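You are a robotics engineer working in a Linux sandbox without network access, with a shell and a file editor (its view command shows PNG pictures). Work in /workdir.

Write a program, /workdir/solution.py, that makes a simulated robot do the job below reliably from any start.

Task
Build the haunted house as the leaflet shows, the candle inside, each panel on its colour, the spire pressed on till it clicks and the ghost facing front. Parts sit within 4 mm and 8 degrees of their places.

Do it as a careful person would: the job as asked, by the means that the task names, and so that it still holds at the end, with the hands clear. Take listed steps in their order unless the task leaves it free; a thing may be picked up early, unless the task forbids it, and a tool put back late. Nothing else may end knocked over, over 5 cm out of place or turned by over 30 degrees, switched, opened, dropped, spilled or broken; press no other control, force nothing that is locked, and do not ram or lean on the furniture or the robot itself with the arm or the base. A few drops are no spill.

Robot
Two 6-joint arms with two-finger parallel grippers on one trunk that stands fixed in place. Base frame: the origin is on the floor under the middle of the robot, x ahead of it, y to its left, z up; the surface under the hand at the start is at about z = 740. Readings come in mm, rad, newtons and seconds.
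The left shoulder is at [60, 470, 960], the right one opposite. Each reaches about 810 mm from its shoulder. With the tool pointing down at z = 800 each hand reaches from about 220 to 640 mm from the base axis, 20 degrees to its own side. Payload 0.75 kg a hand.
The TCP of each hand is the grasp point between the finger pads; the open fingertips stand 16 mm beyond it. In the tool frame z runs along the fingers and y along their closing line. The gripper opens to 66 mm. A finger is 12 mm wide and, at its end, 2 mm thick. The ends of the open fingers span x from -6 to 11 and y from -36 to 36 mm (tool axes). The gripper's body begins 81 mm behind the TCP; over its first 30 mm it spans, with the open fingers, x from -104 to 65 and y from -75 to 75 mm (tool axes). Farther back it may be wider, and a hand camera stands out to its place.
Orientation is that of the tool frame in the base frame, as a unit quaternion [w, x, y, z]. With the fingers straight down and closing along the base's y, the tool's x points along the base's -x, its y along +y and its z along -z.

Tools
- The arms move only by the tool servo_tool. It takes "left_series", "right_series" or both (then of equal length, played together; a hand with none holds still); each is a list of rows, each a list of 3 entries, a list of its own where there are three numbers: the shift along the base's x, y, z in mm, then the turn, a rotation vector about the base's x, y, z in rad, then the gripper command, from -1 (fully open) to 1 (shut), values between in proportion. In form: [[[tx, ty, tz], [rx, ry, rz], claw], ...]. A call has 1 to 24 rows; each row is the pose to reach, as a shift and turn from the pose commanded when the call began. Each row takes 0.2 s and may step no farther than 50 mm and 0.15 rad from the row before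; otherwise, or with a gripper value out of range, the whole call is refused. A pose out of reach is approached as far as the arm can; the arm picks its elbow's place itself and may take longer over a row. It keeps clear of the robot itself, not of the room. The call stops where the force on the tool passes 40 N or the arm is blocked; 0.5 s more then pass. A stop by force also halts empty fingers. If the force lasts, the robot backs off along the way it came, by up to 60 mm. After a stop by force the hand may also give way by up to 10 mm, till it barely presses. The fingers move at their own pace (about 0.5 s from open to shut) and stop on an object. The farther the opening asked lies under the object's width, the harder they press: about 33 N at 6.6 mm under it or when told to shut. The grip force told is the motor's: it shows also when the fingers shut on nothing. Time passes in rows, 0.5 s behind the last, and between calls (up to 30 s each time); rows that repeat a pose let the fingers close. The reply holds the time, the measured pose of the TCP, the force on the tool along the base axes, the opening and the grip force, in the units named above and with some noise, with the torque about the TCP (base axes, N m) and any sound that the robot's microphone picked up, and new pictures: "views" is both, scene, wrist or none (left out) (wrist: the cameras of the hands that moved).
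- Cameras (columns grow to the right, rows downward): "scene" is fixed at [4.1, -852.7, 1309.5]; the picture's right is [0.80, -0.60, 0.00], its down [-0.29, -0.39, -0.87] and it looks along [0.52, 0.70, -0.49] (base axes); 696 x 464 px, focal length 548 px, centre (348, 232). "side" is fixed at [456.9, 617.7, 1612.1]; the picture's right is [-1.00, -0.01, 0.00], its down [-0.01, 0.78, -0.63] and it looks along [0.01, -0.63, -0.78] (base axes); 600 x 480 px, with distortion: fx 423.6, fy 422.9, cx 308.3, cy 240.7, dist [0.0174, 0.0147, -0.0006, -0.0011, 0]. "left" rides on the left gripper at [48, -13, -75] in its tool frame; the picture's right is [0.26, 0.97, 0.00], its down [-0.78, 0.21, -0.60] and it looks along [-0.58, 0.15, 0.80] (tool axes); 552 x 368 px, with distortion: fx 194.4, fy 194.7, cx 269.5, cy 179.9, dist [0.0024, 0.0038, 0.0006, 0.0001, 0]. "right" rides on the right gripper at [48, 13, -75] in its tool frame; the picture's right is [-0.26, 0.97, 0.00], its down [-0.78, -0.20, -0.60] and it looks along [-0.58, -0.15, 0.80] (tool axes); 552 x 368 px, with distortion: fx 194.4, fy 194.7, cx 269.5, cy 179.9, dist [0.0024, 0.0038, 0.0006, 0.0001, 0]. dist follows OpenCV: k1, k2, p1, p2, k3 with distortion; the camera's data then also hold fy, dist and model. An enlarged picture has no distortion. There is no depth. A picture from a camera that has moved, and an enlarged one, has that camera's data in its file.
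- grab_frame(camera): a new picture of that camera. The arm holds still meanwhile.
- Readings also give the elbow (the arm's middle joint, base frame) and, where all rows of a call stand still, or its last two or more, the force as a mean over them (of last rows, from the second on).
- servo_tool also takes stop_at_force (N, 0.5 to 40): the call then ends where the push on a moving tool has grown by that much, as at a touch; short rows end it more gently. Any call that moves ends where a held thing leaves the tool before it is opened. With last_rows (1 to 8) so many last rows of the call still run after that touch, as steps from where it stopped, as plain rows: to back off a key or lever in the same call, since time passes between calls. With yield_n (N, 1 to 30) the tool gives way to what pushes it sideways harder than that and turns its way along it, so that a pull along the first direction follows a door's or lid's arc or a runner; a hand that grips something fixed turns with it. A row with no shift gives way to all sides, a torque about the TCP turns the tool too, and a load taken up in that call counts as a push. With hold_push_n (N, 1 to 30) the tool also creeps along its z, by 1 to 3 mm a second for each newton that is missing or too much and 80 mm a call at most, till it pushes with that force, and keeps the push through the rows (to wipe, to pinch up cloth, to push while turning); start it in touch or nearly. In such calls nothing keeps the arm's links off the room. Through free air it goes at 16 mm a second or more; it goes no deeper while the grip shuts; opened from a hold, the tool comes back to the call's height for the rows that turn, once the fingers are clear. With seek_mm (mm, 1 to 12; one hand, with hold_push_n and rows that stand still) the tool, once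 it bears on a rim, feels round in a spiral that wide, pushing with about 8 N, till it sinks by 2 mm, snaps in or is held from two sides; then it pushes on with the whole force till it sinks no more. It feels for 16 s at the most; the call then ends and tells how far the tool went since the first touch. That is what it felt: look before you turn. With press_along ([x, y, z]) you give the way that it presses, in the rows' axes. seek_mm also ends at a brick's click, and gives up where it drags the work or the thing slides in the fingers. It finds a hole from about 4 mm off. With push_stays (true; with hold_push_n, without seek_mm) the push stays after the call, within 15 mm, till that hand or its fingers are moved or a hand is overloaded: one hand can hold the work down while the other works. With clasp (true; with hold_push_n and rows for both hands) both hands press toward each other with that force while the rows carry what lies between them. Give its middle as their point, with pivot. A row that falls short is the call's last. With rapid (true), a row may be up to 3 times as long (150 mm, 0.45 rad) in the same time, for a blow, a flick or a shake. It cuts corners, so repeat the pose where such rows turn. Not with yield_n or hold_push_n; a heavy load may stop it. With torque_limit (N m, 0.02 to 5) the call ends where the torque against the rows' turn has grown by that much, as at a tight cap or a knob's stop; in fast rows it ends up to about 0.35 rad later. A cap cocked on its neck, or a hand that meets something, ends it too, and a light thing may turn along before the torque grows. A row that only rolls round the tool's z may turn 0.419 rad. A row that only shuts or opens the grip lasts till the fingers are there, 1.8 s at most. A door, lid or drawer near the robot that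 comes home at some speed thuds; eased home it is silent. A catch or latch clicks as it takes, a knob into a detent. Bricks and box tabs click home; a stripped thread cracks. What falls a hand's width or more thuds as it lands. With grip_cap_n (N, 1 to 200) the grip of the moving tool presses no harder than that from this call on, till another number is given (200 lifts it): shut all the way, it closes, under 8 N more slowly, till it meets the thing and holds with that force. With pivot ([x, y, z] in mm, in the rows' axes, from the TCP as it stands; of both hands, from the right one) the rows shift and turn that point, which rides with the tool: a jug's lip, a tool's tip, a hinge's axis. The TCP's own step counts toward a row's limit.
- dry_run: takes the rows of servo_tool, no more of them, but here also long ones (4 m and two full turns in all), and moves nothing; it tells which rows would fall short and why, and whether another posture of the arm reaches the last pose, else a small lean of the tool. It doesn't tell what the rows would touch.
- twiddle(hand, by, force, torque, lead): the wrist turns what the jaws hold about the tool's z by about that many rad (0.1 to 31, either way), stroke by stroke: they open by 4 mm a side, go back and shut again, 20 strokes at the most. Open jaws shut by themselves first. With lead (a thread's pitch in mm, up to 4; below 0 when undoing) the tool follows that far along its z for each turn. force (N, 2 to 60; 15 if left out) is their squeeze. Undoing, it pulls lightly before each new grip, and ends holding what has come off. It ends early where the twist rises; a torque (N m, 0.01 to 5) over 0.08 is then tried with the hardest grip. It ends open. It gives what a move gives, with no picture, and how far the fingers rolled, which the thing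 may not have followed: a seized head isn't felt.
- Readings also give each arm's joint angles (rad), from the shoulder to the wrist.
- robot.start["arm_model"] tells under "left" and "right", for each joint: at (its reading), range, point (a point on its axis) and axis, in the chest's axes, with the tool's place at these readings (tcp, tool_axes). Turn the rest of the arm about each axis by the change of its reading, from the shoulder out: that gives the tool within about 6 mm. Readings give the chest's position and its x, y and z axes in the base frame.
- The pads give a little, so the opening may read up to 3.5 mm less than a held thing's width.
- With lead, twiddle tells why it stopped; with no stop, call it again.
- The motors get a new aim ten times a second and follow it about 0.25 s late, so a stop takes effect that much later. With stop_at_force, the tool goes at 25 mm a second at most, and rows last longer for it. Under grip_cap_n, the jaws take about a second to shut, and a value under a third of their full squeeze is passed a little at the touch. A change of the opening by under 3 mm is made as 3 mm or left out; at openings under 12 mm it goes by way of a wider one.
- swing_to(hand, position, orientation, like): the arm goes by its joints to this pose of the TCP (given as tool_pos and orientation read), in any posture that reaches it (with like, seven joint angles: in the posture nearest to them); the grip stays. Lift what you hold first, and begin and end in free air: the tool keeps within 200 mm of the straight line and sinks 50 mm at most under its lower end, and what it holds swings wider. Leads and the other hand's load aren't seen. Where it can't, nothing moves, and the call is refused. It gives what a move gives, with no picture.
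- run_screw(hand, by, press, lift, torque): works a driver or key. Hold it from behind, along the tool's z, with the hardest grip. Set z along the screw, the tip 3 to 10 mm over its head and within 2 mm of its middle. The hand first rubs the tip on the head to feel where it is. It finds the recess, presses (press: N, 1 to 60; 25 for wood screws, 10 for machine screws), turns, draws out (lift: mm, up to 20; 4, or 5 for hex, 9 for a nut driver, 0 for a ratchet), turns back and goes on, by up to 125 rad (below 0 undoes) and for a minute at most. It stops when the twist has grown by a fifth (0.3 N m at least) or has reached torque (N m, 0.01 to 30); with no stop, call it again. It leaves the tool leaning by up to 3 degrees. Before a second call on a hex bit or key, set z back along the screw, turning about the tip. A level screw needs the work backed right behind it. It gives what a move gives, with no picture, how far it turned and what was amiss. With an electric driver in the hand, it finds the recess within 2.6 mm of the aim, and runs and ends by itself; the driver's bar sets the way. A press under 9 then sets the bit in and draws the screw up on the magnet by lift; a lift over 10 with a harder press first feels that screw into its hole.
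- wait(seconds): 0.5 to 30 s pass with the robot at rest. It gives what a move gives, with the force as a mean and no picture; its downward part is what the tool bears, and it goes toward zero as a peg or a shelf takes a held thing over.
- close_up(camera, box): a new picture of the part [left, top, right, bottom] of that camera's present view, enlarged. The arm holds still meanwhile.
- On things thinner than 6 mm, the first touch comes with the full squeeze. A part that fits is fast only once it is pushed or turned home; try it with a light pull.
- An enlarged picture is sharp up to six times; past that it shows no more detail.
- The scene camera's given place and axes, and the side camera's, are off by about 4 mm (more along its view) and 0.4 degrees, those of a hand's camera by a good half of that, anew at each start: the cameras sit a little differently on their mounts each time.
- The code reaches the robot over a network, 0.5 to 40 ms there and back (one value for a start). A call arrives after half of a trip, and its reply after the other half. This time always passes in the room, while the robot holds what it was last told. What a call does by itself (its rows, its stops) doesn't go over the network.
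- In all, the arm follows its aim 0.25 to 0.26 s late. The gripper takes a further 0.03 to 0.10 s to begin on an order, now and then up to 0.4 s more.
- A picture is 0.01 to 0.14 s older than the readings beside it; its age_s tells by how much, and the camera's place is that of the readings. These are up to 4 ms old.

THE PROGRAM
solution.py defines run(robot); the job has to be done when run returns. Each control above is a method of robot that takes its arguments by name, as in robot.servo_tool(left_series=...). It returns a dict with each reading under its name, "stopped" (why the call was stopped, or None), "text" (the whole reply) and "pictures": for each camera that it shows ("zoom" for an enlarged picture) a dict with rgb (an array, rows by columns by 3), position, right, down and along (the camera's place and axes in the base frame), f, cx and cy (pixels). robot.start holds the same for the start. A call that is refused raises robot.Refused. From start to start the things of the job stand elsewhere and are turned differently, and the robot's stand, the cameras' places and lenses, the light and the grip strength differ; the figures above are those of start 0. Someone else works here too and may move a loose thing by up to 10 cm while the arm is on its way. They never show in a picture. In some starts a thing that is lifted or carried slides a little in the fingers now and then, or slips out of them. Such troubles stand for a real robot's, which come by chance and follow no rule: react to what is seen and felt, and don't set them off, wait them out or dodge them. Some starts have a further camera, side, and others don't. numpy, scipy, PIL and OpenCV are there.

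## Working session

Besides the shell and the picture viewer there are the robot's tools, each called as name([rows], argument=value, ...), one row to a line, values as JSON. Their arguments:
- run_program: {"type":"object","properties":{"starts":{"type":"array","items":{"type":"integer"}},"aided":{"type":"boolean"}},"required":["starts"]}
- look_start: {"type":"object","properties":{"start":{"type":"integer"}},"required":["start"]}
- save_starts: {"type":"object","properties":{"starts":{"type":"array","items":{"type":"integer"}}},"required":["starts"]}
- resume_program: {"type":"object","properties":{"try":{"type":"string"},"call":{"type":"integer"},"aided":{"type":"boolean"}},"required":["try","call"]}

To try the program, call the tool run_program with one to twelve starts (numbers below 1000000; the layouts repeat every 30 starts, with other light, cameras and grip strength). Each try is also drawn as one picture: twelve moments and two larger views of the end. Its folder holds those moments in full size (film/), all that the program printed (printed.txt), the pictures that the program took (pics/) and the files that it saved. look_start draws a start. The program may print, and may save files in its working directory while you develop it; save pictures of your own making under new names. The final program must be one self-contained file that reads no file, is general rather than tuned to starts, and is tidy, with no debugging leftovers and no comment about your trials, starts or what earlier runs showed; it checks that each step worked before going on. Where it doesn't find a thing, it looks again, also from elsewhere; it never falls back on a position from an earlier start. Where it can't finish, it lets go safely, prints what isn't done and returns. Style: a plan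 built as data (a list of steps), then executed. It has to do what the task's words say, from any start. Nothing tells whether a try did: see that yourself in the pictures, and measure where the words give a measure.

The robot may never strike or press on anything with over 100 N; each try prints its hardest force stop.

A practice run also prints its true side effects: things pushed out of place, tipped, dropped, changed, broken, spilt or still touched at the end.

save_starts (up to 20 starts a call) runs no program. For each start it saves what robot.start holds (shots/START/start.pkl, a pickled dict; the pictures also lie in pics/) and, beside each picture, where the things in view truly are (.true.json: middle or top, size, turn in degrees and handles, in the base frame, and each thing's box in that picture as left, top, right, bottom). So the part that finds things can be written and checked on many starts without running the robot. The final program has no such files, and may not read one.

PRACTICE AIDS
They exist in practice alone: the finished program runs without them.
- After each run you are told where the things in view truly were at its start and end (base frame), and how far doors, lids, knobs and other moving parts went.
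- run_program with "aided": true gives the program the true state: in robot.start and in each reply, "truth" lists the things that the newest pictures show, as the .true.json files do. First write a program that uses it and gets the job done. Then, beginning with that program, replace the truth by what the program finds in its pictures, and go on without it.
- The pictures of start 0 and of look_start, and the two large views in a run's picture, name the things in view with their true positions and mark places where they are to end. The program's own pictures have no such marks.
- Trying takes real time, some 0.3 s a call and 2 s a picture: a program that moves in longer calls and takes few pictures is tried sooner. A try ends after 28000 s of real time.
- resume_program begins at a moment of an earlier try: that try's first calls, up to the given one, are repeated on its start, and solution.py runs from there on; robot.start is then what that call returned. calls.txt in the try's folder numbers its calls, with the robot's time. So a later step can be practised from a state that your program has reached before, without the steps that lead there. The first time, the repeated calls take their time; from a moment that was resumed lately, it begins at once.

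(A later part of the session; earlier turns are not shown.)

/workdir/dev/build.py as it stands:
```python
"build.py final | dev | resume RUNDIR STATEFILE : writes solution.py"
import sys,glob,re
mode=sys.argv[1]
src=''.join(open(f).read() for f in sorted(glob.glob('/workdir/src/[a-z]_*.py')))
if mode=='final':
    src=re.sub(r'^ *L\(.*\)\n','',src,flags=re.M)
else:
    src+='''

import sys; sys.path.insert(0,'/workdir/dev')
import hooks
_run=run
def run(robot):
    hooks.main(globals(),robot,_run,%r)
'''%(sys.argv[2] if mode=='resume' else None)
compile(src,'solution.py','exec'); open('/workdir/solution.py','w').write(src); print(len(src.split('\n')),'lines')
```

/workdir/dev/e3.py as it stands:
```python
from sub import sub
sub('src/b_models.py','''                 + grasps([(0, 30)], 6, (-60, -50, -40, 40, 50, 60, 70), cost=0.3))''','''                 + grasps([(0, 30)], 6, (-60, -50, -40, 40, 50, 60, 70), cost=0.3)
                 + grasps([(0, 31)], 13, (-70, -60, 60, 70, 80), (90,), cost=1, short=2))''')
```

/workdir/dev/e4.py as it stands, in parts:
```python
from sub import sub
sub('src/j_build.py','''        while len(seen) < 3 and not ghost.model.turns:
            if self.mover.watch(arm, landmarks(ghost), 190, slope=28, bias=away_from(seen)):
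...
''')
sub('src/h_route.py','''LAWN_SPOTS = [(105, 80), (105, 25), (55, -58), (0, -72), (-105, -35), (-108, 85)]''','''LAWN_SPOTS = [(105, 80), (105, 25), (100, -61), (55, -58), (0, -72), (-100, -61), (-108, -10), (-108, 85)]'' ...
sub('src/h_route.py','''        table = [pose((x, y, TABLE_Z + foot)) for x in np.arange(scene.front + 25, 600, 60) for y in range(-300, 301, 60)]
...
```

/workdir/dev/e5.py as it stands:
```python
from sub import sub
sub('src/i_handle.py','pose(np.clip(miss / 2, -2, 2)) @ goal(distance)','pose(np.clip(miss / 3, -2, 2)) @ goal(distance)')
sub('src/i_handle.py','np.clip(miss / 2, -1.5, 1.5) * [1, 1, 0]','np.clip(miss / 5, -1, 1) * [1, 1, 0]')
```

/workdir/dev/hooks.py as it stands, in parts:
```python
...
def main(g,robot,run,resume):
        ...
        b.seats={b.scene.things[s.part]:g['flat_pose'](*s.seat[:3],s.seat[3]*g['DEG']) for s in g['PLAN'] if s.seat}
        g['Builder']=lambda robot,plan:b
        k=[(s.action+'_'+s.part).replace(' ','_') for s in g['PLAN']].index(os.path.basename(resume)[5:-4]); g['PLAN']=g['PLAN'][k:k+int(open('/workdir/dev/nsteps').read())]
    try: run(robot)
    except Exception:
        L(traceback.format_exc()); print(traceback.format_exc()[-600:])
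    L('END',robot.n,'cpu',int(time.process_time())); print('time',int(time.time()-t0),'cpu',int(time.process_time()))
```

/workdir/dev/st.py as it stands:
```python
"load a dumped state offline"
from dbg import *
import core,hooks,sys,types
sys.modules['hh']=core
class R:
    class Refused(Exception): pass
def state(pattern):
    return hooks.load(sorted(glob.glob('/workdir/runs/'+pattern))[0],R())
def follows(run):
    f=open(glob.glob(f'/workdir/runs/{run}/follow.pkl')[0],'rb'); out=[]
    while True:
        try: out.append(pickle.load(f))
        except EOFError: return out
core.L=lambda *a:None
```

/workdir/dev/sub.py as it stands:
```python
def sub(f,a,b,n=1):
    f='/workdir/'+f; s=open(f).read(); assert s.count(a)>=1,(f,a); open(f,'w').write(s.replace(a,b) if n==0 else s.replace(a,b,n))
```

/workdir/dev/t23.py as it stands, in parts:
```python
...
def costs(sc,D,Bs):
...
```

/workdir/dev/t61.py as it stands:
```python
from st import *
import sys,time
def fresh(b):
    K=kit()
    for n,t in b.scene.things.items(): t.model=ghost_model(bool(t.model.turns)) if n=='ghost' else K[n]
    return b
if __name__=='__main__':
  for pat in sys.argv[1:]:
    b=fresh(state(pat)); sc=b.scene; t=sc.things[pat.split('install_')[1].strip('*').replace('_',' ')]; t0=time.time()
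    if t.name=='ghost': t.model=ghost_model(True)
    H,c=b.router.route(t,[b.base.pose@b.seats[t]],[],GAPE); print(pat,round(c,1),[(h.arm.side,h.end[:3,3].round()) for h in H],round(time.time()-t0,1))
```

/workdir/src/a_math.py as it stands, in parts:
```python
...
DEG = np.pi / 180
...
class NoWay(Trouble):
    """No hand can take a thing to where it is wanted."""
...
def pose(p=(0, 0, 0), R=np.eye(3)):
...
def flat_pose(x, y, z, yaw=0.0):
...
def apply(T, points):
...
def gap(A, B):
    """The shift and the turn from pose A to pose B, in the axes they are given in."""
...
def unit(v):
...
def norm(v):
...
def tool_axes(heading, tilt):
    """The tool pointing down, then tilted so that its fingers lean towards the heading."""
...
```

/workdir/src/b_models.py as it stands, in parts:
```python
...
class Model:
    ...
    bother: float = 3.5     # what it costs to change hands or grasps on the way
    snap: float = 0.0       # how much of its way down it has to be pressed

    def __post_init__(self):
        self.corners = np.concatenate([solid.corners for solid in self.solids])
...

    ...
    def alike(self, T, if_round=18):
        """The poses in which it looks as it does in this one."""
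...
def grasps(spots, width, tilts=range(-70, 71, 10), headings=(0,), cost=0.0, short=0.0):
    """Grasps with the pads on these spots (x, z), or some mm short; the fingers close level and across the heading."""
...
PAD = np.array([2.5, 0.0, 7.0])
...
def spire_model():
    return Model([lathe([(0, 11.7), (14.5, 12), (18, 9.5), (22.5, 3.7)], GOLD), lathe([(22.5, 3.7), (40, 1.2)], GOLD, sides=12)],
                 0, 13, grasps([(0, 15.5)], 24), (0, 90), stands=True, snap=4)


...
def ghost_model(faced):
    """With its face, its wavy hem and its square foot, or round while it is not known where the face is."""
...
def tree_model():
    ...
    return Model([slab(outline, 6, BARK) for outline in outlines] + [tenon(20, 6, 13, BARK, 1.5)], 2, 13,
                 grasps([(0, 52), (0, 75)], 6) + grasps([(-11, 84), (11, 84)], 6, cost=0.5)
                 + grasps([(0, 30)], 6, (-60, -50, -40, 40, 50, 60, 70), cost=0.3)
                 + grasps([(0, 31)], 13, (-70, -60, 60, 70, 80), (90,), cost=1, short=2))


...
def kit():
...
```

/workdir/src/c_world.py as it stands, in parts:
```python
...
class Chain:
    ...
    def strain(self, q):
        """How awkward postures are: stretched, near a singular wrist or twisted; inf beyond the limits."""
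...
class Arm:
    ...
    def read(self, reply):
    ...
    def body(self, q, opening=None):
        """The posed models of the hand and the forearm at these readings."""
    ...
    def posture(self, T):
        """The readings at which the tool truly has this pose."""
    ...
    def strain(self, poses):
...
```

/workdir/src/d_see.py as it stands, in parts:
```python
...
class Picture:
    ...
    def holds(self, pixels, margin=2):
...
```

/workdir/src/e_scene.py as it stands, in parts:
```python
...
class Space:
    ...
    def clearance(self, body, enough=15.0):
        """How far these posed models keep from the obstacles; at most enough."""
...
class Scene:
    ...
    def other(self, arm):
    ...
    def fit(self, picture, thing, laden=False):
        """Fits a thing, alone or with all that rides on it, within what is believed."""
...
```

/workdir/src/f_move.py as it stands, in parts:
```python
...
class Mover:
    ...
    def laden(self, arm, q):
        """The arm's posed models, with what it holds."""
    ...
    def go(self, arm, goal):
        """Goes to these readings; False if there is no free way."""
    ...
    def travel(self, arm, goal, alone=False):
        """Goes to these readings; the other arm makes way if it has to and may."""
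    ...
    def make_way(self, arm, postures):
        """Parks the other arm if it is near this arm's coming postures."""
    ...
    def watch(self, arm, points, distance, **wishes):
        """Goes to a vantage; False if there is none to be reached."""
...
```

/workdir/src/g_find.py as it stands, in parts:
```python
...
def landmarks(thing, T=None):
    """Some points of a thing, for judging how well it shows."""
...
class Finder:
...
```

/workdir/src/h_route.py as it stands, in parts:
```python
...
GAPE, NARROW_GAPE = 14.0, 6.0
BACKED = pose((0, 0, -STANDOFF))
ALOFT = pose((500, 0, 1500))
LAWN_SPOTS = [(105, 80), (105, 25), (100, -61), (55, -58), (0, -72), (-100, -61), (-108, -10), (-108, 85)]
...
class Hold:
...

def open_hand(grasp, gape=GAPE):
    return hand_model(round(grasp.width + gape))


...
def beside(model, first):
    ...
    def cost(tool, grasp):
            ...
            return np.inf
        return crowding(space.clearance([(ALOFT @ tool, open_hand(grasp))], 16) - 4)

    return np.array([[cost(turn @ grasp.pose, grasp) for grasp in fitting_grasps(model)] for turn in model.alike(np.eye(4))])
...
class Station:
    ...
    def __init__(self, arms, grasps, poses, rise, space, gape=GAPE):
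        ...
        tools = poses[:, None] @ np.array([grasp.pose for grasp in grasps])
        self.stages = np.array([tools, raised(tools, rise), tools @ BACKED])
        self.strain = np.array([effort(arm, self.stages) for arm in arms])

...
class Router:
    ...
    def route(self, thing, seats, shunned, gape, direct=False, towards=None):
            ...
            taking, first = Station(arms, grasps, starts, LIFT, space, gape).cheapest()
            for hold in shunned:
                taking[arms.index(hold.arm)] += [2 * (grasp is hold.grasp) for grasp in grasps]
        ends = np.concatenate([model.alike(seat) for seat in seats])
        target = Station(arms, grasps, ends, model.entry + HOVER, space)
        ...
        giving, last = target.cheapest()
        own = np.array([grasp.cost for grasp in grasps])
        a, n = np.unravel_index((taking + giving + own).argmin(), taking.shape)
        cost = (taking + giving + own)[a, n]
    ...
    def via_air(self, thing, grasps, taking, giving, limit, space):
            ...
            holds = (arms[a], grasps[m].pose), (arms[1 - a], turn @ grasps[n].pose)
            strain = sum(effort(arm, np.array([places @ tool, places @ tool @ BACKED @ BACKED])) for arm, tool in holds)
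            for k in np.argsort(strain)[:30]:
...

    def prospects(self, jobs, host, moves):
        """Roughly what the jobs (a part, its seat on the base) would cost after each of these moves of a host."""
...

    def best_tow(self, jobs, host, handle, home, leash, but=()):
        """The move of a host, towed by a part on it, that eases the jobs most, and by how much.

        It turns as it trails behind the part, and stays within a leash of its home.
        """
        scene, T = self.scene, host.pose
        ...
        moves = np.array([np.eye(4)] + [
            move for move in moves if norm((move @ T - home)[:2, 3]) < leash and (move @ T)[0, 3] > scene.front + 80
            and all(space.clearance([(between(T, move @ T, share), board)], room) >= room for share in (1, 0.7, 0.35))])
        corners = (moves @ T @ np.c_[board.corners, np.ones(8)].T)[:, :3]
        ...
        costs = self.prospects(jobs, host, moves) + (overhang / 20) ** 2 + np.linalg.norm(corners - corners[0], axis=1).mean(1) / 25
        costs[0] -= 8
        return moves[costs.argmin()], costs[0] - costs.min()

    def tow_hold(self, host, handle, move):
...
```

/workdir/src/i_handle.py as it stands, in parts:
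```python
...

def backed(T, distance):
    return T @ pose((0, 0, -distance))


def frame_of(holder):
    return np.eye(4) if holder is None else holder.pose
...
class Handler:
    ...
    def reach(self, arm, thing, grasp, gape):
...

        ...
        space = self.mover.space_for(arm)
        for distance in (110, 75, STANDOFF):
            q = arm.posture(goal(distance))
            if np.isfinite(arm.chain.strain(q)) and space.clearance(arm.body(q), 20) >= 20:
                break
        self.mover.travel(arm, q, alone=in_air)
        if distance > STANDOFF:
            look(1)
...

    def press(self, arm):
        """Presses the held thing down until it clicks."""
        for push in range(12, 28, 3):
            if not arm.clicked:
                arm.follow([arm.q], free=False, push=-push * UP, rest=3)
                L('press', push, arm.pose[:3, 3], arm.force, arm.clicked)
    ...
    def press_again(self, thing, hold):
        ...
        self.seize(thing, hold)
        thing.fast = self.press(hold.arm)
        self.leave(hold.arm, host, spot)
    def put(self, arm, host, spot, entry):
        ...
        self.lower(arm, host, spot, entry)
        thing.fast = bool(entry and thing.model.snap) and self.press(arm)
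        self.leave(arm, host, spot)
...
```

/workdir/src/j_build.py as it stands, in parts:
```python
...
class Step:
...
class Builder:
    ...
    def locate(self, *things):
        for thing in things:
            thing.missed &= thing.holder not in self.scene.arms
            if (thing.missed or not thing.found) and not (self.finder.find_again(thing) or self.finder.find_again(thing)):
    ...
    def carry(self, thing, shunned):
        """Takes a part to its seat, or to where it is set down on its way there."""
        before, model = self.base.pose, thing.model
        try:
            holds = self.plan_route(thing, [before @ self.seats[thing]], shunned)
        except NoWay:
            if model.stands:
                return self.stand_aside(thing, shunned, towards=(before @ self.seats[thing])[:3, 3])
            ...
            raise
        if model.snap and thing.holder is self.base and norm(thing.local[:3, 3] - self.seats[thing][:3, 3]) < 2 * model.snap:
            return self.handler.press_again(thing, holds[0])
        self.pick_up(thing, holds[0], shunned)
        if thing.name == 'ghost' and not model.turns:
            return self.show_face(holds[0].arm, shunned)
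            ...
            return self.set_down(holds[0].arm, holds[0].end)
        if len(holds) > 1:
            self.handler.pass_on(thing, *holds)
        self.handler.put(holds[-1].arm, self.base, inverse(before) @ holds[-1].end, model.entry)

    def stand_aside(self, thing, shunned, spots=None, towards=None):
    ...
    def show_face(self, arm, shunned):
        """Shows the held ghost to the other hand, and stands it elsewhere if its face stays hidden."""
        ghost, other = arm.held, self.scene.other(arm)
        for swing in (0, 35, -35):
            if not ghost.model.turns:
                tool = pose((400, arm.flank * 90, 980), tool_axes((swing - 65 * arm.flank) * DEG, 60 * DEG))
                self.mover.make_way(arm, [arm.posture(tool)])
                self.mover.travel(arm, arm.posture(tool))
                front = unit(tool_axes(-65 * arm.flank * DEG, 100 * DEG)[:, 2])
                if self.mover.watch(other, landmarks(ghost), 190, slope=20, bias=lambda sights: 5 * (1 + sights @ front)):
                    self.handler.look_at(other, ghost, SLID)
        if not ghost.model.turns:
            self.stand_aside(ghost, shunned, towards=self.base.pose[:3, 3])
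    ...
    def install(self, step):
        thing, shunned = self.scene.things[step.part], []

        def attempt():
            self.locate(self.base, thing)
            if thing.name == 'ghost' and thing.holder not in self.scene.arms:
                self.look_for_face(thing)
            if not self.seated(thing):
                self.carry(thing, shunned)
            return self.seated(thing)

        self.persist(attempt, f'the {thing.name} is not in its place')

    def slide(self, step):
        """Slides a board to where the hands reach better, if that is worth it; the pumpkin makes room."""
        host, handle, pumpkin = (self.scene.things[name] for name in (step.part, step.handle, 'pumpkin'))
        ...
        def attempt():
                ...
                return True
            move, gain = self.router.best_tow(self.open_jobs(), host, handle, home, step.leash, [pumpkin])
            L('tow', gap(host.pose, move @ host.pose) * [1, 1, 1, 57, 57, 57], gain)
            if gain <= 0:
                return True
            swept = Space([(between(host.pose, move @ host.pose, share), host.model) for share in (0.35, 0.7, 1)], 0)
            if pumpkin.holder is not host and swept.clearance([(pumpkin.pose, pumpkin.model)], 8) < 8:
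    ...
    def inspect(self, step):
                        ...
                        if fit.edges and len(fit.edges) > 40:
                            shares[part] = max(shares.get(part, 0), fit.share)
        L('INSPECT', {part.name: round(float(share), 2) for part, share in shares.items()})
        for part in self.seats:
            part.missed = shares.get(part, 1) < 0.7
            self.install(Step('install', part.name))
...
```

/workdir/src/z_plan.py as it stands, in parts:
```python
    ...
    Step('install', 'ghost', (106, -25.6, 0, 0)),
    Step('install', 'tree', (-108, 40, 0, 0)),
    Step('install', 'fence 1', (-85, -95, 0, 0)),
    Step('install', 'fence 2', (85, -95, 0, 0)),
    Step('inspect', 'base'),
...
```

```bash
cd /workdir && cat > dev/t83.py <<'EOF'
import glob,re,collections
R=collections.defaultdict(dict)
for f in sorted(glob.glob('/workdir/runs/02[5-9]_*/log.txt')+glob.glob('/workdir/runs/03*/log.txt')):
    s=int(re.search(r'start(\d+)',f).group(1)); seen=set()
    for l in open(f):
        m=re.match(r' *\d+ route (.*?) (\S+) (?:[\d.]+ )?\[',l)
        if m and m.group(1) not in seen:
            seen.add(m.group(1)); c=float(m.group(2))
            if c>7.5: R[s%30].setdefault(m.group(1),[]).append(c)
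for k in sorted(R): print(k,R[k])
EOF
python dev/t83.py; cd dev; cat > t84.py <<'EOF'
from t61 import *
b=fresh(state(sys.argv[1])); sc=b.scene; t=sc.things[sys.argv[2]]; arms=sc.arms; model=t.model
space,G=sc.space(but=[t]),fitting_grasps(t.model)
St=Station(sc.arms,G,t.model.alike(t.pose),LIFT,space); tk=St.cheapest()[0]
gv=Station(sc.arms,G,t.model.alike(b.base.pose@b.seats[t]),t.model.entry+HOVER,space).cheapest()[0]
sharing=np.array([beside(model,g) for g in G]).min(1)
for m,g in enumerate(G):
    print(m,apply(g.pose,PAD).round(),g.pose[:3,2].round(2),'take',tk[0,m].round(1),'strain',St.strain[0,:,m].round(1),'partners',np.isfinite(sharing[m]).sum(),'top',sharing[m,np.isfinite(gv[1])].round(1)) if np.isfinite(sharing[m]).sum()>3 else 0
EOF
python t84.py '028_start145/state/*install_tree*' tree
```

```text
0 [ 0.  0. 52.] [-0.94  0.   -0.34] take inf strain [inf 0.2] partners 18 top [inf]
1 [ 0.  0. 52.] [-0.87  0.   -0.5 ] take 1.0 strain [inf 0.2] partners 15 top [inf]
13 [ 0.  0. 52.] [ 0.87  0.   -0.5 ] take 0.3 strain [0.3 inf] partners 11 top [inf]
14 [ 0.  0. 52.] [ 0.94  0.   -0.34] take 0.4 strain [0.4 inf] partners 13 top [inf]
15 [ 0.  0. 75.] [-0.94  0.   -0.34] take 1.0 strain [inf 0.2] partners 4 top [inf]
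16 [ 0.  0. 75.] [-0.87  0.   -0.5 ] take 0.2 strain [inf 0.2] partners 6 top [inf]
17 [ 0.  0. 75.] [-0.77  0.   -0.64] take 0.1 strain [inf 0.1] partners 6 top [inf]
18 [ 0.  0. 75.] [-0.64  0.   -0.77] take 0.1 strain [inf 0.1] partners 6 top [inf]
19 [ 0.  0. 75.] [-0.5   0.   -0.87] take 0.1 strain [inf 0.1] partners 4 top [inf]
24 [ 0.  0. 75.] [ 0.34  0.   -0.94] take 0.1 strain [0.1 inf] partners 4 top [inf]
25 [ 0.  0. 75.] [ 0.5   0.   -0.87] take 0.1 strain [0.1 inf] partners 4 top [inf]
26 [ 0.  0. 75.] [ 0.64  0.   -0.77] take 0.2 strain [0.2 inf] partners 6 top [inf]
27 [ 0.  0. 75.] [ 0.77  0.   -0.64] take 0.2 strain [0.2 inf] partners 6 top [inf]
28 [ 0.  0. 75.] [ 0.87  0.   -0.5 ] take 0.3 strain [0.3 inf] partners 6 top [inf]
29 [ 0.  0. 75.] [ 0.94  0.   -0.34] take 0.4 strain [0.4 inf] partners 4 top [inf]
31 [-11.   0.  84.] [-0.87  0.   -0.5 ] take 0.2 strain [inf 0.2] partners 4 top [inf]
32 [-11.   0.  84.] [-0.77  0.   -0.64] take 0.1 strain [inf 0.1] partners 6 top [inf]
33 [-11.   0.  84.] [-0.64  0.   -0.77] take 0.1 strain [inf 0.1] partners 4 top [inf]
37 [-11.   0.  84.] [ 0.  0. -1.] take 0.4 strain [0.4 0.9] partners 5 top [inf]
38 [-11.   0.  84.] [ 0.17  0.   -0.98] take 0.1 strain [0.1 inf] partners 6 top [inf]
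39 [-11.   0.  84.] [ 0.34  0.   -0.94] take 0.1 strain [0.1 inf] partners 9 top [inf]
40 [-11.   0.  84.] [ 0.5   0.   -0.87] take 0.1 strain [0.1 inf] partners 11 top [inf]
41 [-11.   0.  84.] [ 0.64  0.   -0.77] take 0.2 strain [0.2 inf] partners 14 top [inf]
42 [-11.   0.  84.] [ 0.77  0.   -0.64] take 0.2 strain [0.2 inf] partners 14 top [inf]
43 [-11.   0.  84.] [ 0.87  0.   -0.5 ] take 0.3 strain [0.3 inf] partners 15 top [inf]
44 [-11.   0.  84.] [ 0.94  0.   -0.34] take 0.4 strain [0.4 inf] partners 14 top [inf]
45 [11.  0. 84.] [-0.94  0.   -0.34] take 0.2 strain [inf 0.2] partners 14 top [inf]
46 [11.  0. 84.] [-0.87  0.   -0.5 ] take 0.2 strain [inf 0.2] partners 15 top [inf]
47 [11.  0. 84.] [-0.77  0.   -0.64] take 0.1 strain [inf 0.1] partners 14 top [inf]
48 [11.  0. 84.] [-0.64  0.   -0.77] take 0.1 strain [inf 0.1] partners 13 top [inf]
49 [11.  0. 84.] [-0.5   0.   -0.87] take 0.1 strain [inf 0.1] partners 11 top [inf]
50 [11.  0. 84.] [-0.34  0.   -0.94] take 0.1 strain [inf 0.1] partners 10 top [inf]
51 [11.  0. 84.] [-0.17  0.   -0.98] take 0.1 strain [inf 0.1] partners 7 top [inf]
52 [11.  0. 84.] [ 0.  0. -1.] take 0.4 strain [1.1 0.4] partners 4 top [inf]
57 [11.  0. 84.] [ 0.77  0.   -0.64] take 0.2 strain [0.2 inf] partners 6 top [inf]
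58 [11.  0. 84.] [ 0.87  0.   -0.5 ] take 0.3 strain [0.3 inf] partners 4 top [inf]
60 [ 0.  0. 30.] [-0.87  0.   -0.5 ] take inf strain [inf 0.2] partners 34 top [1.8]
61 [ 0.  0. 30.] [-0.77  0.   -0.64] take 0.5 strain [inf 0.1] partners 14 top [inf]
62 [ 0.  0. 30.] [-0.64  0.   -0.77] take 0.1 strain [inf 0.1] partners 8 top [inf]
63 [ 0.  0. 30.] [ 0.64  0.   -0.77] take 0.2 strain [0.2 inf] partners 7 top [inf]
64 [ 0.  0. 30.] [ 0.77  0.   -0.64] take 0.3 strain [0.3 inf] partners 9 top [inf]
65 [ 0.  0. 30.] [ 0.87  0.   -0.5 ] take 0.8 strain [0.3 inf] partners 25 top [inf]
66 [ 0.  0. 30.] [ 0.94  0.   -0.34] take inf strain [0.4 inf] partners 41 top [0.4]
67 [ 0.  2. 32.] [-0.   -0.94 -0.34] take inf strain [inf 0.4] partners 39 top [0.1]
68 [-0. -2. 32.] [ 0.    0.94 -0.34] take inf strain [0.7 inf] partners 18 top [inf]
69 [-0. -2. 31.] [ 0.    0.98 -0.17] take inf strain [0.8 inf] partners 34 top [1.5]Traceback (most recent call last):
  File "/workdir/dev/t83.py", line 8, in <module>
    seen.add(m.group(1)); c=float(m.group(2))
                            ~~~~~^^^^^^^^^^^^
ValueError: could not convert string to float: 'panel'
```

```bash
cd /workdir && cat > dev/t85.py <<'EOF'
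"route costs for late jobs from saved states, with the base nudged"
from t61 import *
import re
rng=np.random.default_rng(0)
runs={}
for f in sorted(glob.glob('/workdir/runs/02[5-9]_*/state/*install_tree.pkl')+glob.glob('/workdir/runs/03*/state/*install_tree.pkl')):
    runs[int(re.search(r'start(\d+)',f).group(1))%30]=f.split('/')[3]
K=kit()
for lay in sorted(runs):
    out=[]
    for name in sys.argv[1].split(','):
        try: b=state(f"{runs[lay]}/state/*install_{name.replace(' ','_')}*")
        except IndexError: out.append('-'); continue
        for n,t in b.scene.things.items(): t.model=ghost_model(True) if n=='ghost' else K[n]
        t=b.scene.things[name]; cs=[]; T0=b.base.local
        for k in range(int(sys.argv[2])):
            b.base.local=T0@flat_pose(*(rng.uniform(-1,1,2)*8*(k>0)),0,rng.uniform(-1,1)*3*DEG*(k>0))
            H,c=b.router.route(t,[b.base.pose@b.seats[t]],[],GAPE); cs.append('%.0f%s'%(c,'+'*(len(H)-1)+('!' if H[-1].end is None else '')))
        out.append(name+' '+' '.join(cs))
    print(lay,runs[lay][-3:],' | '.join(out),flush=True)
EOF
cd dev && time python t85.py 'tree,fence 1,fence 2' 3
```

```text
1 t91 tree 5+ 5+ 5+ | fence 1 5+ 5+ 5+ | fence 2 1 1 1
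2 t92 tree 1 1 1 | fence 1 1 1 1 | fence 2 1 1 1
4 124 tree 4 3 4 | fence 1 5+ 5+ 5+ | fence 2 0 0 0
6 126 tree 1 1 1 | fence 1 0 0 0 | fence 2 5+ 5+ 5+
7 127 tree 6+ 6+ 6+ | fence 1 5+ 5+ 5+ | fence 2 1 1 1
8 128 tree 1 1 1 | fence 1 6+ 6+ 6 | fence 2 6+ 6+ 6+
9 129 tree 8+ 8+ 8+ | fence 1 1 1 1 | fence 2 0 0 0
10 130 tree 9+ 9+ 9+ | fence 1 5 10 3 | fence 2 0 0 0
11 131 tree 5+ 5+ 5+ | fence 1 6+ 6+ 6+ | fence 2 7+ 8+ 7+
12 132 tree 0 0 0 | fence 1 0 0 0 | fence 2 2 2 1
13 133 tree 0 0 0 | fence 1 1 1 1 | fence 2 1 1 1
14 104 tree 2 2 1 | fence 1 1 1 1 | fence 2 1 1 1
15 105 tree 5+ 5+ 5+ | fence 1 5+ 5+ 5+ | fence 2 0 0 0
16 136 tree 0 0 0 | fence 1 1 1 1 | fence 2 1 1 1
17 137 tree 8+ 8+ 8+ | fence 1 1 1 1 | fence 2 1 1 1
18 138 tree 1 1 1 | fence 1 1 1 1 | fence 2 1 1 1
19 139 tree 2 2 2 | fence 1 6+ 6+ 6+ | fence 2 6+ 6+ 6+
20 140 tree 6+ 7+ 6+ | fence 1 8 inf 13 | fence 2 1 0 1
21 141 tree 0 0 0 | fence 1 0 0 0 | fence 2 1 1 1
22 142 tree 2 2 2 | fence 1 5+ 5+ 5+ | fence 2 0 0 0
23 143 tree 0 0 0 | fence 1 1 1 1 | fence 2 6+ 6+ 6+
24 144 tree 0 0 0 | fence 1 6+ 6+ 6+ | fence 2 8+ 8+ 8+
25 145 tree inf inf inf | - | -
26 146 tree 1 1 1 | fence 1 6+ 6+ 6+ | fence 2 10+ 11+ 11+
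27 147 tree 1 2 1 | fence 1 1 1 1 | fence 2 12+ 12+ 13+
28 148 tree 0 1 0 | fence 1 10+ 3 3 | fence 2 5+ 5+ 5+
29 119 tree 5+ 5+ 5+ | fence 1 5+ 5+ 5+ | fence 2 0 0 0
real	1m42.155s
user	1m42.053s
sys	0m0.124s
```

```bash
cd /workdir && for d in runs/02[6-8]_*; do echo "$(basename $d): $(awk '/===== install spire/{f=1} /===== install pumpkin/{f=0} f' $d/log.txt | grep " press \|grip \|PLACED" | sed -E 's/^ *[0-9]+ //; s/press ([0-9]+) \[ *[-0-9.]+ +[-0-9.]+ +([0-9.]+) *\] \[ *[-0-9.]+ +[-0-9.]+ +([-0-9.]+) *\] (.).*/\2@\3\4/; s/grip ([0-9.]+).*/g\1/; s/PLACED spire \[ *[-0-9.]+ +[-0-9.]+ +([-0-9.]+).*/dz \1/' | tr '\n' ' ')"; done; grep -h INSPECT runs/02[5-8]*/log.txt | python -c "
import sys,collections
R=collections.defaultdict(list)
for l in sys.stdin:
    for k,v in eval(l[l.index('{'):]).items(): R[k].append(v)
for k,v in R.items(): print(k,len(v),sorted(v)[:5])"
```

```text
026_start106: g21.6 969.4@13.2F 965.4@17.1T dz -0.4 
026_start108: g21.4 970.7@14.2F 968.@15.6T dz -0.2 
026_start109: g21.3 967.6@15.6F 966.7@17.3T dz -0.1 
026_start111: g22.9 964.9@13.4F 963.2@17.9T dz -0.2 
026_start112: g23.0 969.7@13.5F 966.9@17.4F 966.8@25.1F 966.7@28.4F 966.7@28.4F 966.6@33.8F 966.7@35.4F g23.0 963.6@12.1F 958.1@12.9F 956.8@21.1F 956.6@26.4F 956.2@29.6T dz -1.2 
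026_start113: g22.9 970.7@14.8F 967.6@16.T dz -0.8 
026_start114: g21.4 971.4@14.7F 969.4@17.3T dz -0.5 
026_start115: g21.3 970.9@14.8F 969.5@17.7T dz -0.4 
026_start117: g22.3 968.8@14.2T dz -0.4 
026_start118: g21.3 968.5@13.9F 965.8@16.8T dz -0.5 
026_start119: g22.6 971.6@7.6F 964.8@16.9T dz -0.5 
026_start124: g21.6 970.9@15.F 969.7@16.9T dz -0.3 
027_start125: 
027_start126: g21.3 969.2@15.9T dz -0.5 
027_start127: g22.6 970.6@13.2F 970.4@16.F 968.3@18.2T dz -0.3 
027_start128: g21.3 970.8@15.F 969.6@19.T dz -0.2 
027_start129: g22.4 966.5@13.6T dz -0.7 
027_start130: g22.8 967.8@13.1F 966.1@16.5T dz -0.4 
027_start131: g22.6 969.6@16.F 968.3@17.2T dz -0.5 
027_start132: g21.4 967.5@15.6T dz 0. 
027_start133: g22.9 970.9@14.8T dz -0. 
027_start134: g22.4 969.5@14.8F 969.5@16.8F 968.@20.4T dz -0.2 
027_start135: g22.6 967.4@12.4F 964.9@17.3T dz -0.8 
027_start148: g21.4 966.6@14.6F 964.9@20.4T dz -0.2 
028_start136: g21.3 968.8@16.5T dz -0.4 
028_start137: g21.8 970.8@15.8F 968.6@18.5T dz -0.4 
028_start138: g21.5 970.2@15.1F 968.7@16.4T dz -0.3 
028_start139: g21.2 970.@14.7F 969.1@17.4T dz 0.1 
028_start140: g22.6 968.9@14.2T dz -0.1 
028_start141: g22.8 969.8@15.6F 968.2@17.T dz -0.1 
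028_start142: g22.8 967.4@15.4T dz -0.4 
028_start143: g22.4 967.3@16.T dz -0.2 
028_start144: g21.6 970.6@15.1F 968.6@17.5T dz 0.1 
028_start145: g22.9 967.3@14.8F 964.2@18.1F 964.1@27.5F 964.@31.5F 964.1@34.3F 964.@35.F g22.9 963.1@13.F 958.6@15.F 956.@20.T dz -2. 
028_start146: g22.4 969.3@14.1F 966.8@17.T dz -0.9 
028_start147: g22.5 965.5@13.9F 964.8@19.1T dz -0.5 
post 2 21 [0.71, 0.71, 0.8, 0.82, 0.85]
roof 41 [0.87, 0.89, 0.89, 0.9, 0.9]
ghost 36 [0.76, 0.92, 0.95, 0.95, 0.96]
fence 2 41 [0.58, 0.67, 0.77, 0.85, 0.88]
fence 1 41 [0.65, 0.67, 0.71, 0.75, 0.75]
post 4 30 [0.69, 0.75, 0.76, 0.79, 0.79]
spire 10 [0.87, 0.88, 0.92, 0.92, 0.94]
tree 41 [0.73, 0.76, 0.76, 0.83, 0.86]
post 3 26 [0.84, 0.87, 0.88, 0.88, 0.91]
pumpkin 32 [0.88, 0.92, 0.93, 0.93, 0.93]
ceiling 32 [0.66, 0.72, 0.79, 0.81, 0.83]
post 1 15 [0.83, 0.85, 0.87, 0.89, 0.91]
```

```bash
cd /workdir && python dev/mont.py /tmp/m.png 3 560 runs/028_start145/fit/{188,189,190,191,194,197}.jpg
```

```text
(no output)
```

View /tmp/m.png

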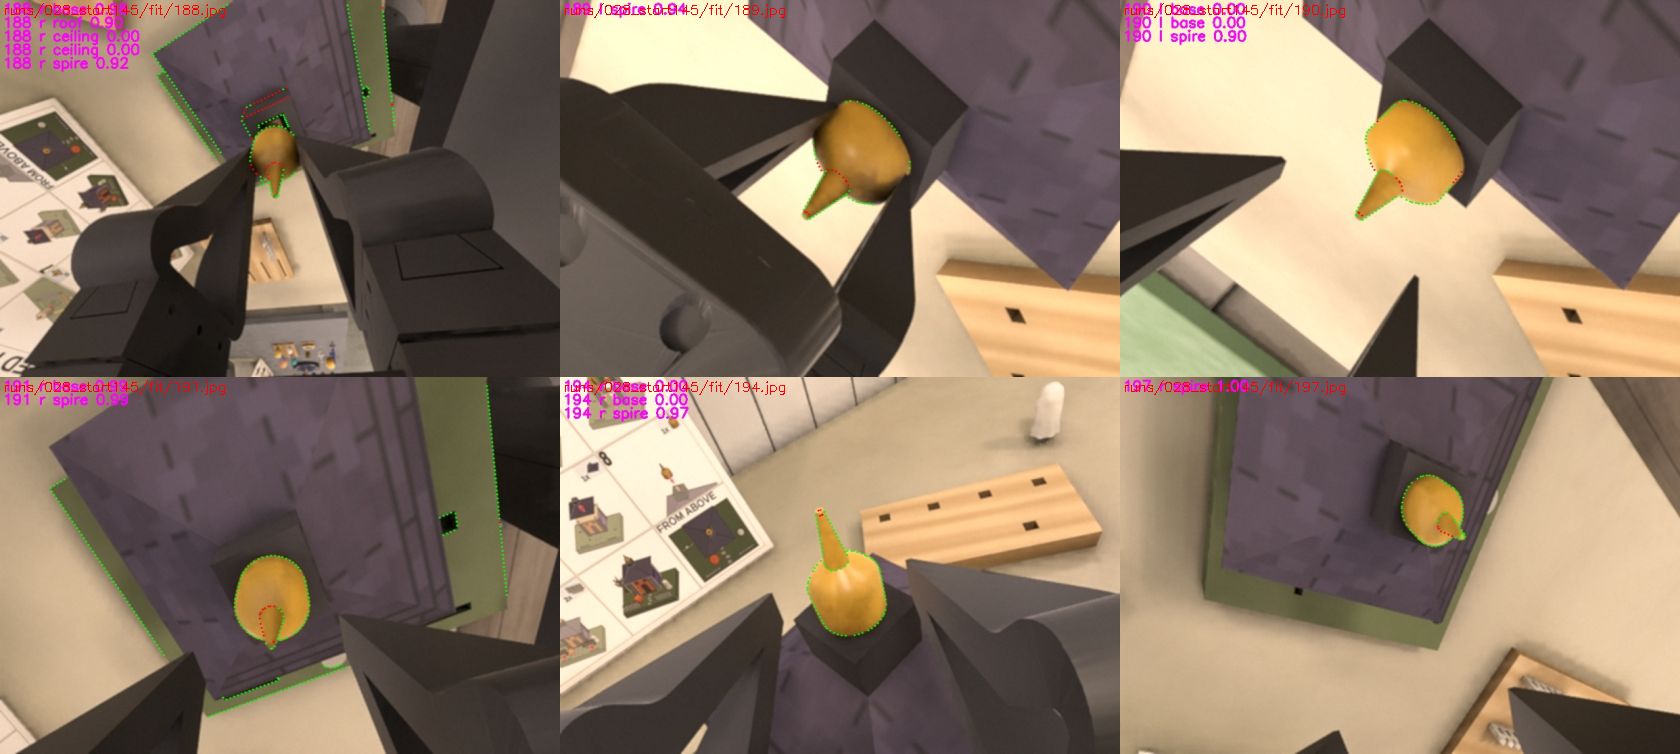

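```bash
cd /workdir/dev && cat > e1.py <<'EOF'
from sub import sub
import os; os.chdir('/workdir')
# models
sub('src/b_models.py','''    snap: float = 0.0       # how much of its way down it has to be pressed
''','''    snap: float = 0.0       # how much of its way down it has to be pressed
    tips: list = ()         # grasps from which the fingers bear on it from above
''')
sub('src/b_models.py','''grasps([(0, 15.5)], 24), (0, 90), stands=True, snap=4)''','''grasps([(0, 15.5)], 24), (0, 90), stands=True, snap=4, tips=grasps([(0, 33)], 7, range(-50, 51, 10), short=3))''')
sub('src/b_models.py','''grasps([(-11, 84), (11, 84)], 6, cost=0.5)
''','''grasps([(-11, 84), (11, 84)], 6, cost=0.5)
                 + grasps([(0, 97)], 6, range(-50, 51, 10), cost=1.5)
''')
# routes
sub('src/h_route.py','''        return crowding(space.clearance([(ALOFT @ tool, open_hand(grasp))], 16) - 4)
''','''        coming = [backed(tool, distance) for distance in (0, STANDOFF / 2, STANDOFF)]
        parting = [pose(distance * first.pose[:3, 2]) @ tool for distance in (STANDOFF / 2, STANDOFF)]
        return crowding(space.clearance([(ALOFT @ T, open_hand(grasp)) for T in coming + parting], 16) - 4)
''')
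sub('src/i_handle.py','''def backed(T, distance):
    return T @ pose((0, 0, -distance))


''','')
sub('src/h_route.py','''BACKED = pose((0, 0, -STANDOFF))
''','')
sub('src/h_route.py','''def open_hand(grasp''','''def backed(T, distance=STANDOFF):
    return T @ pose((0, 0, -distance))


def open_hand(grasp''')
sub('src/h_route.py','tools @ BACKED]','backed(tools)]')
sub('src/h_route.py','places @ tool @ BACKED @ BACKED]','backed(places @ tool, 2 * STANDOFF)]')
sub('src/h_route.py','''            for hold in shunned:
                taking[arms.index(hold.arm)] += [2 * (grasp is hold.grasp) for grasp in grasps]
''','')
sub('src/h_route.py','''        own = np.array([grasp.cost for grasp in grasps])
''','''        own = np.array([[grasp.cost + 2 * sum(hold.arm is arm and hold.grasp is grasp for hold in shunned) for grasp in grasps]
                        for arm in arms])
''')
sub('src/h_route.py','''    def prospects(self''','''    def hold_to_press(self, thing):
        """The best hold on the tip of a thing that waits to be pressed home."""
        arms, tips = self.scene.arms, thing.model.tips
        station = Station(arms, tips, thing.model.alike(thing.pose), 0, self.scene.space(but=[thing]))
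        _, way = station.best(np.array([[tip.cost for tip in tips]]), np.inf)
        if not way:
            raise NoWay(thing)
        a, k, n = way
        return Hold(arms[a], tips[n], station.poses[k], station.poses[k])

    def prospects(self''')
sub('src/h_route.py','''home, leash, but=()):
        """The move of a host, towed by a part on it, that eases the jobs most, and by how much.

        It turns as it trails behind the part, and stays within a leash of its home.
''','''home, leash, but, worth):
        """The move of a host, towed by a part on it, that eases the jobs most; None if it is not worth so much.

        It turns as it trails behind the part, and stays within a leash of its home.
''')
sub('src/h_route.py','''            move for move in moves if norm((move @ T - home)[:2, 3]) < leash and (move @ T)[0, 3] > scene.front + 80
''','''            move for move in moves if norm((move @ T - home)[:2, 3]) < leash and norm((move @ T - T)[:2, 3]) > 10
            and (move @ T)[0, 3] > scene.front + 80
''')
sub('src/h_route.py','''        costs[0] -= 8
        return moves[costs.argmin()], costs[0] - costs.min()
''','''        costs[0] -= worth
        return moves[costs.argmin()] if costs.argmin() else None
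''')
# handling
sub('src/i_handle.py','''        for distance in (110, 75, STANDOFF):
            q = arm.posture(goal(distance))
            if np.isfinite(arm.chain.strain(q)) and space.clearance(arm.body(q), 20) >= 20:
                break
        self.mover.travel(arm, q, alone=in_air)
''','''        distance = STANDOFF
        for farther in np.linspace(STANDOFF, 110, 5)[1:]:
            q = arm.posture(goal(farther))
            room = space.clearance(arm.body(q), 20) if np.isfinite(arm.chain.strain(q)) else 0
            if room < 6:
                break
            if room >= 20 and farther > 70:
                distance = farther
        self.mover.travel(arm, arm.posture(goal(distance)), alone=in_air)
''')
sub('src/i_handle.py','''    def press(self, arm):
        """Presses the held thing down until it clicks."""
        for push in range(12, 28, 3):
            if not arm.clicked:
''','''    def press(self, arm, most):
        """Presses the held thing down until it clicks, or until the force is up to so many newtons."""
        for push in range(12, most, 3):
            if not arm.clicked and arm.force[2] < most:
''')
sub('src/i_handle.py','thing.fast = self.press(hold.arm)','thing.fast = self.press(hold.arm, 28)')
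sub('src/i_handle.py','and self.press(arm)','and self.press(arm, 22)')
# the job
sub('src/j_build.py','''        before, model = self.base.pose, thing.model
        try:
''','''        before, model = self.base.pose, thing.model
        if model.snap and thing.holder is self.base and norm(thing.local[:3, 3] - self.seats[thing][:3, 3]) < 2 * model.snap:
            return self.handler.press_again(thing, self.router.hold_to_press(thing))
        try:
''')
sub('src/j_build.py','''            raise
        if model.snap and thing.holder is self.base and norm(thing.local[:3, 3] - self.seats[thing][:3, 3]) < 2 * model.snap:
            return self.handler.press_again(thing, holds[0])
''','''            raise
''')
sub('src/j_build.py','''        if len(holds) > 1:
            self.handler.pass_on(thing, *holds)
        self.handler.put(holds[-1].arm, self.base''','''        if len(holds) > 1:
            shunned.append(holds[1])
            self.handler.pass_on(thing, *holds)
        self.handler.put(holds[-1].arm, self.base''')
sub('src/j_build.py','''            if not ghost.model.turns:
                tool = pose((400, arm.flank * 90, 980), tool_axes((swing - 65 * arm.flank) * DEG, 60 * DEG))
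                self.mover.make_way(arm, [arm.posture(tool)])
                self.mover.travel(arm, arm.posture(tool))
                front = unit(tool_axes(-65 * arm.flank * DEG, 100 * DEG)[:, 2])
                if self.mover.watch(other, landmarks(ghost), 190, slope=20, bias=lambda sights: 5 * (1 + sights @ front)):
                    self.handler.look_at(other, ghost, SLID)
''','''            axes, space = tool_axes((swing - 65 * arm.flank) * DEG, 60 * DEG), self.scene.space()
            postures = [arm.posture(pose((400, arm.flank * y, z), axes)) for y, z in ((90, 980), (90, 1060), (90, 1130), (250, 980))]
            postures = [q for q in postures if np.isfinite(arm.chain.strain(q)) and space.clearance(self.mover.laden(arm, q), 40) >= 40]
            if postures and not ghost.model.turns:
                self.mover.make_way(arm, postures[:1])
                if self.mover.go(arm, postures[0]) and self.mover.watch(other, landmarks(ghost), 190, slope=20,
                                                                        bias=lambda sights: 5 * (1 + sights @ front)):
                    self.handler.look_at(other, ghost, SLID)
''')
sub('src/j_build.py','''        ghost, other = arm.held, self.scene.other(arm)
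        for swing''','''        ghost, other, front = arm.held, self.scene.other(arm), tool_axes(-65 * arm.flank * DEG, 100 * DEG)[:, 2]
        for swing''')
sub('src/j_build.py','''        thing, shunned = self.scene.things[step.part], []

        def attempt():
            self.locate(self.base, thing)
''','''        """Puts a part in its place; while the hands find no way there, they slide the base by the step's handle."""
        thing, shunned, refusals = self.scene.things[step.part], [], itertools.count()

        def attempt():
            self.locate(self.base, thing)
''')
sub('src/j_build.py','''            if not self.seated(thing):
                self.carry(thing, shunned)
            return''','''            try:
                if not self.seated(thing):
                    self.carry(thing, shunned)
            except NoWay:
                if step.handle and not thing.holder in self.scene.arms and next(refusals) % 2:
                    self.slide(Step('slide', 'base', handle=step.handle, leash=step.leash), needed=True)
                raise
            return'''.replace('not thing.holder in','thing.holder not in'))
sub('src/j_build.py','''    def slide(self, step):
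        """Slides a board to where the hands reach better, if that is worth it; the pumpkin makes room."""''','''    def slide(self, step, needed=False):
        """Slides a board to where the hands reach better, if that is needed or worth it; the pumpkin makes room."""''')
sub('src/j_build.py','''            move, gain = self.router.best_tow(self.open_jobs(), host, handle, home, step.leash, [pumpkin])
            L('tow', gap(host.pose, move @ host.pose) * [1, 1, 1, 57, 57, 57], gain)
            if gain <= 0:
                return True
''','''            worth = -np.inf if needed and not moves else 8
            move = self.router.best_tow(self.open_jobs(), host, handle, home, step.leash, [pumpkin], worth)
            if move is None:
                return True
            L('tow', gap(host.pose, move @ host.pose) * [1, 1, 1, 57, 57, 57])
''')
sub('src/j_build.py','''shares[part] = max(shares.get(part, 0), fit.share)''','''shares[part] = max(shares.get(part, 0), fit.share + 10 / len(fit.edges))''')
sub('src/j_build.py','''part.missed = shares.get(part, 1) < 0.7''','''part.missed = shares.get(part, 1) < 0.75''')
sub('src/z_plan.py','''(-108, 40, 0, 0)),''','''(-108, 40, 0, 0), handle='ghost', leash=80),''')
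sub('src/z_plan.py','''(-85, -95, 0, 0)),''','''(-85, -95, 0, 0), handle='ghost', leash=80),''')
sub('src/z_plan.py','''(85, -95, 0, 0)),''','''(85, -95, 0, 0), handle='ghost', leash=80),''')
EOF
python e1.py && cd .. && grep -n "BACKED" -r src; grep -n "class Trouble" -A22 src/*.py | cut -d- -f3- | head -40; cd dev; time python t85.py 'tree,fence 1,fence 2' 3
```

```text
src/a_math.py:22:class Trouble(Exception):
    """A step did not work out; the thing that it names, if any, has to be looked for again."""

    def __init__(self, text, thing=None):
        super().__init__(text)
        self.thing = thing


class Stuck(Exception):
    """The job cannot go on."""


class NoWay(Trouble):
    """No hand can take a thing to where it is wanted."""

    def __init__(self, thing):
        super().__init__(f'there is no way to move the {thing.name}', thing)


class Lost(Trouble):
    """A thing is not where it is believed to be."""

    def __init__(self, thing):
1 t91 tree 5+ 5+ 5+ | fence 1 5+ 5+ 5+ | fence 2 1 1 1
2 t92 tree 1 1 1 | fence 1 1 1 1 | fence 2 1 1 1
4 124 tree 4 3 4 | fence 1 6+ 6+ 5+ | fence 2 0 0 0
6 126 tree 1 1 1 | fence 1 0 0 0 | fence 2 5+ 5+ 5+
7 127 tree 6+ 6+ 6+ | fence 1 6+ 6+ 6+ | fence 2 1 1 1
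8 128 tree 1 1 1 | fence 1 7+ 7+ 6 | fence 2 8+ 9+ 8+
9 129 tree 8+ 8+ 8+ | fence 1 1 1 1 | fence 2 0 0 0
10 130 tree 9+ 9+ 9+ | fence 1 5 10 3 | fence 2 0 0 0
11 131 tree 5+ 5+ 5+ | fence 1 7+ 7+ 7+ | fence 2 10+ 11+ 10+
12 132 tree 0 0 0 | fence 1 0 0 0 | fence 2 2 2 1
13 133 tree 0 0 0 | fence 1 1 1 1 | fence 2 1 1 1
14 104 tree 2 2 1 | fence 1 1 1 1 | fence 2 1 1 1
15 105 tree 5+ 5+ 5+ | fence 1 5+ 5+ 5+ | fence 2 0 0 0
16 136 tree 0 0 0 | fence 1 1 1 1 | fence 2 1 1 1
17 137 tree 8+ 8+ 8+ | fence 1 1 1 1 | fence 2 1 1 1
18 138 tree 1 1 1 | fence 1 1 1 1 | fence 2 1 1 1
19 139 tree 2 2 2 | fence 1 6+ 6+ 6+ | fence 2 8+ 8+ 8+
20 140 tree 6+ 6+ 6+ | fence 1 8 inf 13 | fence 2 1 0 1
21 141 tree 0 0 0 | fence 1 0 0 0 | fence 2 1 1 1
22 142 tree 2 2 2 | fence 1 5+ 5+ 5+ | fence 2 0 0 0
23 143 tree 0 0 0 | fence 1 1 1 1 | fence 2 7+ 7+ 7+
24 144 tree 0 0 0 | fence 1 7+ 7+ 7+ | fence 2 10+ 10+ 10+
25 145 tree 7+ 7+ 9+ | - | -
26 146 tree 1 1 1 | fence 1 6+ 7+ 7+ | fence 2 12+ 12+ 12+
27 147 tree 1 2 1 | fence 1 1 1 1 | fence 2 13+ 13+ 14+
28 148 tree 0 1 0 | fence 1 12+ 3 3 | fence 2 5+ 5+ 5+
29 119 tree 5+ 5+ 5+ | fence 1 5+ 5+ 5+ | fence 2 0 0 0
real	1m55.729s
user	1m55.407s
sys	0m0.168s
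```

```bash
cd /workdir && python - <<'EOF'
s=open('dev/hooks.py').read()
s=s.replace("""        g['Builder']=lambda robot,plan:b
""","""        g['Builder']=lambda robot,plan:b
        flags=[f.split(':')[0] for f in open('/workdir/dev/flags').read().split() if f.split(':')[1] in resume]
        if 'nopress' in flags:
            p0=g['Handler'].press; g['Handler'].press=lambda s,arm,most:most>25 and p0(s,arm,most)
        if 'noway' in flags:
            r0=B.plan_route; left=[2]
            def pr(s,thing,*a,**k):
                if left[0]: left[0]-=1; raise g['NoWay'](thing)
                return r0(s,thing,*a,**k)
            B.plan_route=pr
""")
open('dev/hooks.py','w').write(s)
EOF
echo "nopress:start145 noway:start140" > dev/flags; echo 20 > dev/nsteps
python dev/build.py resume '028_start145/state/*install_spire.pkl,028_start144/state/*install_fence_2.pkl,028_start140/state/*install_fence_1.pkl'; ls runs/028_start145/state/*spire* runs/028_start144/state/*fence_2* runs/028_start140/state/*fence_1*
```

```text
2613 lines
runs/028_start140/state/0879_install_fence_1.pkl
runs/028_start144/state/0741_install_fence_2.pkl
runs/028_start145/state/0541_install_spire.pkl
```

resume_program(try="028_start145", call=541)

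```text
start 145: the program ran to its end; ended at 1587 s after 430 calls; force stops 0; side effects: none; picture: runs/029_start145/film.png
truly, at the start (base frame, mm): haunted house base middle [424.0, 2.0, 761.0], turned -159.0 degrees; battery candle middle [353.0, 238.0, 767.0], turned -90.0 degrees; corner post middle [631.0, -237.0, 810.0], turned -118.0 degrees; corner post middle [604.0, -288.0, 810.0], turned -118.0 degrees; corner post middle [577.0, -339.0, 810.0], turned -118.0 degrees; corner post middle [549.0, -390.0, 810.0], turned -118.0 degrees; door panel middle [533.0, 404.0, 795.0], turned -84.0 degrees; bat panel middle [438.0, 394.0, 795.0], turned -84.0 degrees; cat panel middle [581.0, 409.0, 795.0], turned -84.0 degrees; web panel middle [486.0, 399.0, 795.0], turned -84.0 degrees; ceiling plate middle [320.0, 342.0, 784.0], turned 3.0 degrees; house roof middle [346.0, -433.0, 775.0], turned 0.0 degrees; bare tree middle [596.0, 286.0, 811.0], turned -84.0 degrees; little ghost middle [623.0, -478.0, 773.0], turned 72.0 degrees; picket fence middle [453.0, 271.0, 773.0], turned -84.0 degrees; picket fence middle [525.0, 278.0, 773.0], turned -84.0 degrees
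truly, at the end (base frame, mm): haunted house base middle [368.0, -42.0, 761.0], turned -166.0 degrees; battery candle middle [377.0, -82.0, 785.0], turned 168.0 degrees; corner post middle [414.0, -20.0, 822.0], turned -76.0 degrees; corner post middle [317.0, -45.0, 822.0], turned -166.0 degrees; corner post middle [439.0, -117.0, 822.0], turned -76.0 degrees; corner post middle [342.0, -142.0, 822.0], turned -76.0 degrees; door panel middle [366.0, -32.0, 821.0], turned -166.0 degrees; bat panel middle [329.0, -94.0, 821.0], turned 104.0 degrees; cat panel middle [427.0, -69.0, 821.0], turned -76.0 degrees; web panel middle [390.0, -129.0, 821.0], turned -165.0 degrees; ceiling plate middle [378.0, -82.0, 916.0], turned -166.0 degrees; house roof middle [378.0, -82.0, 913.0], turned -76.0 degrees; bare tree middle [482.0, -54.0, 823.0], turned -165.0 degrees; little ghost middle [259.0, -44.0, 792.0], turned -166.0 degrees; picket fence middle [427.0, 70.0, 785.0], turned 14.0 degrees; picket fence middle [262.0, 28.0, 785.0], turned -166.0 degrees
The haunted house is built.
time 582 cpu 52
```

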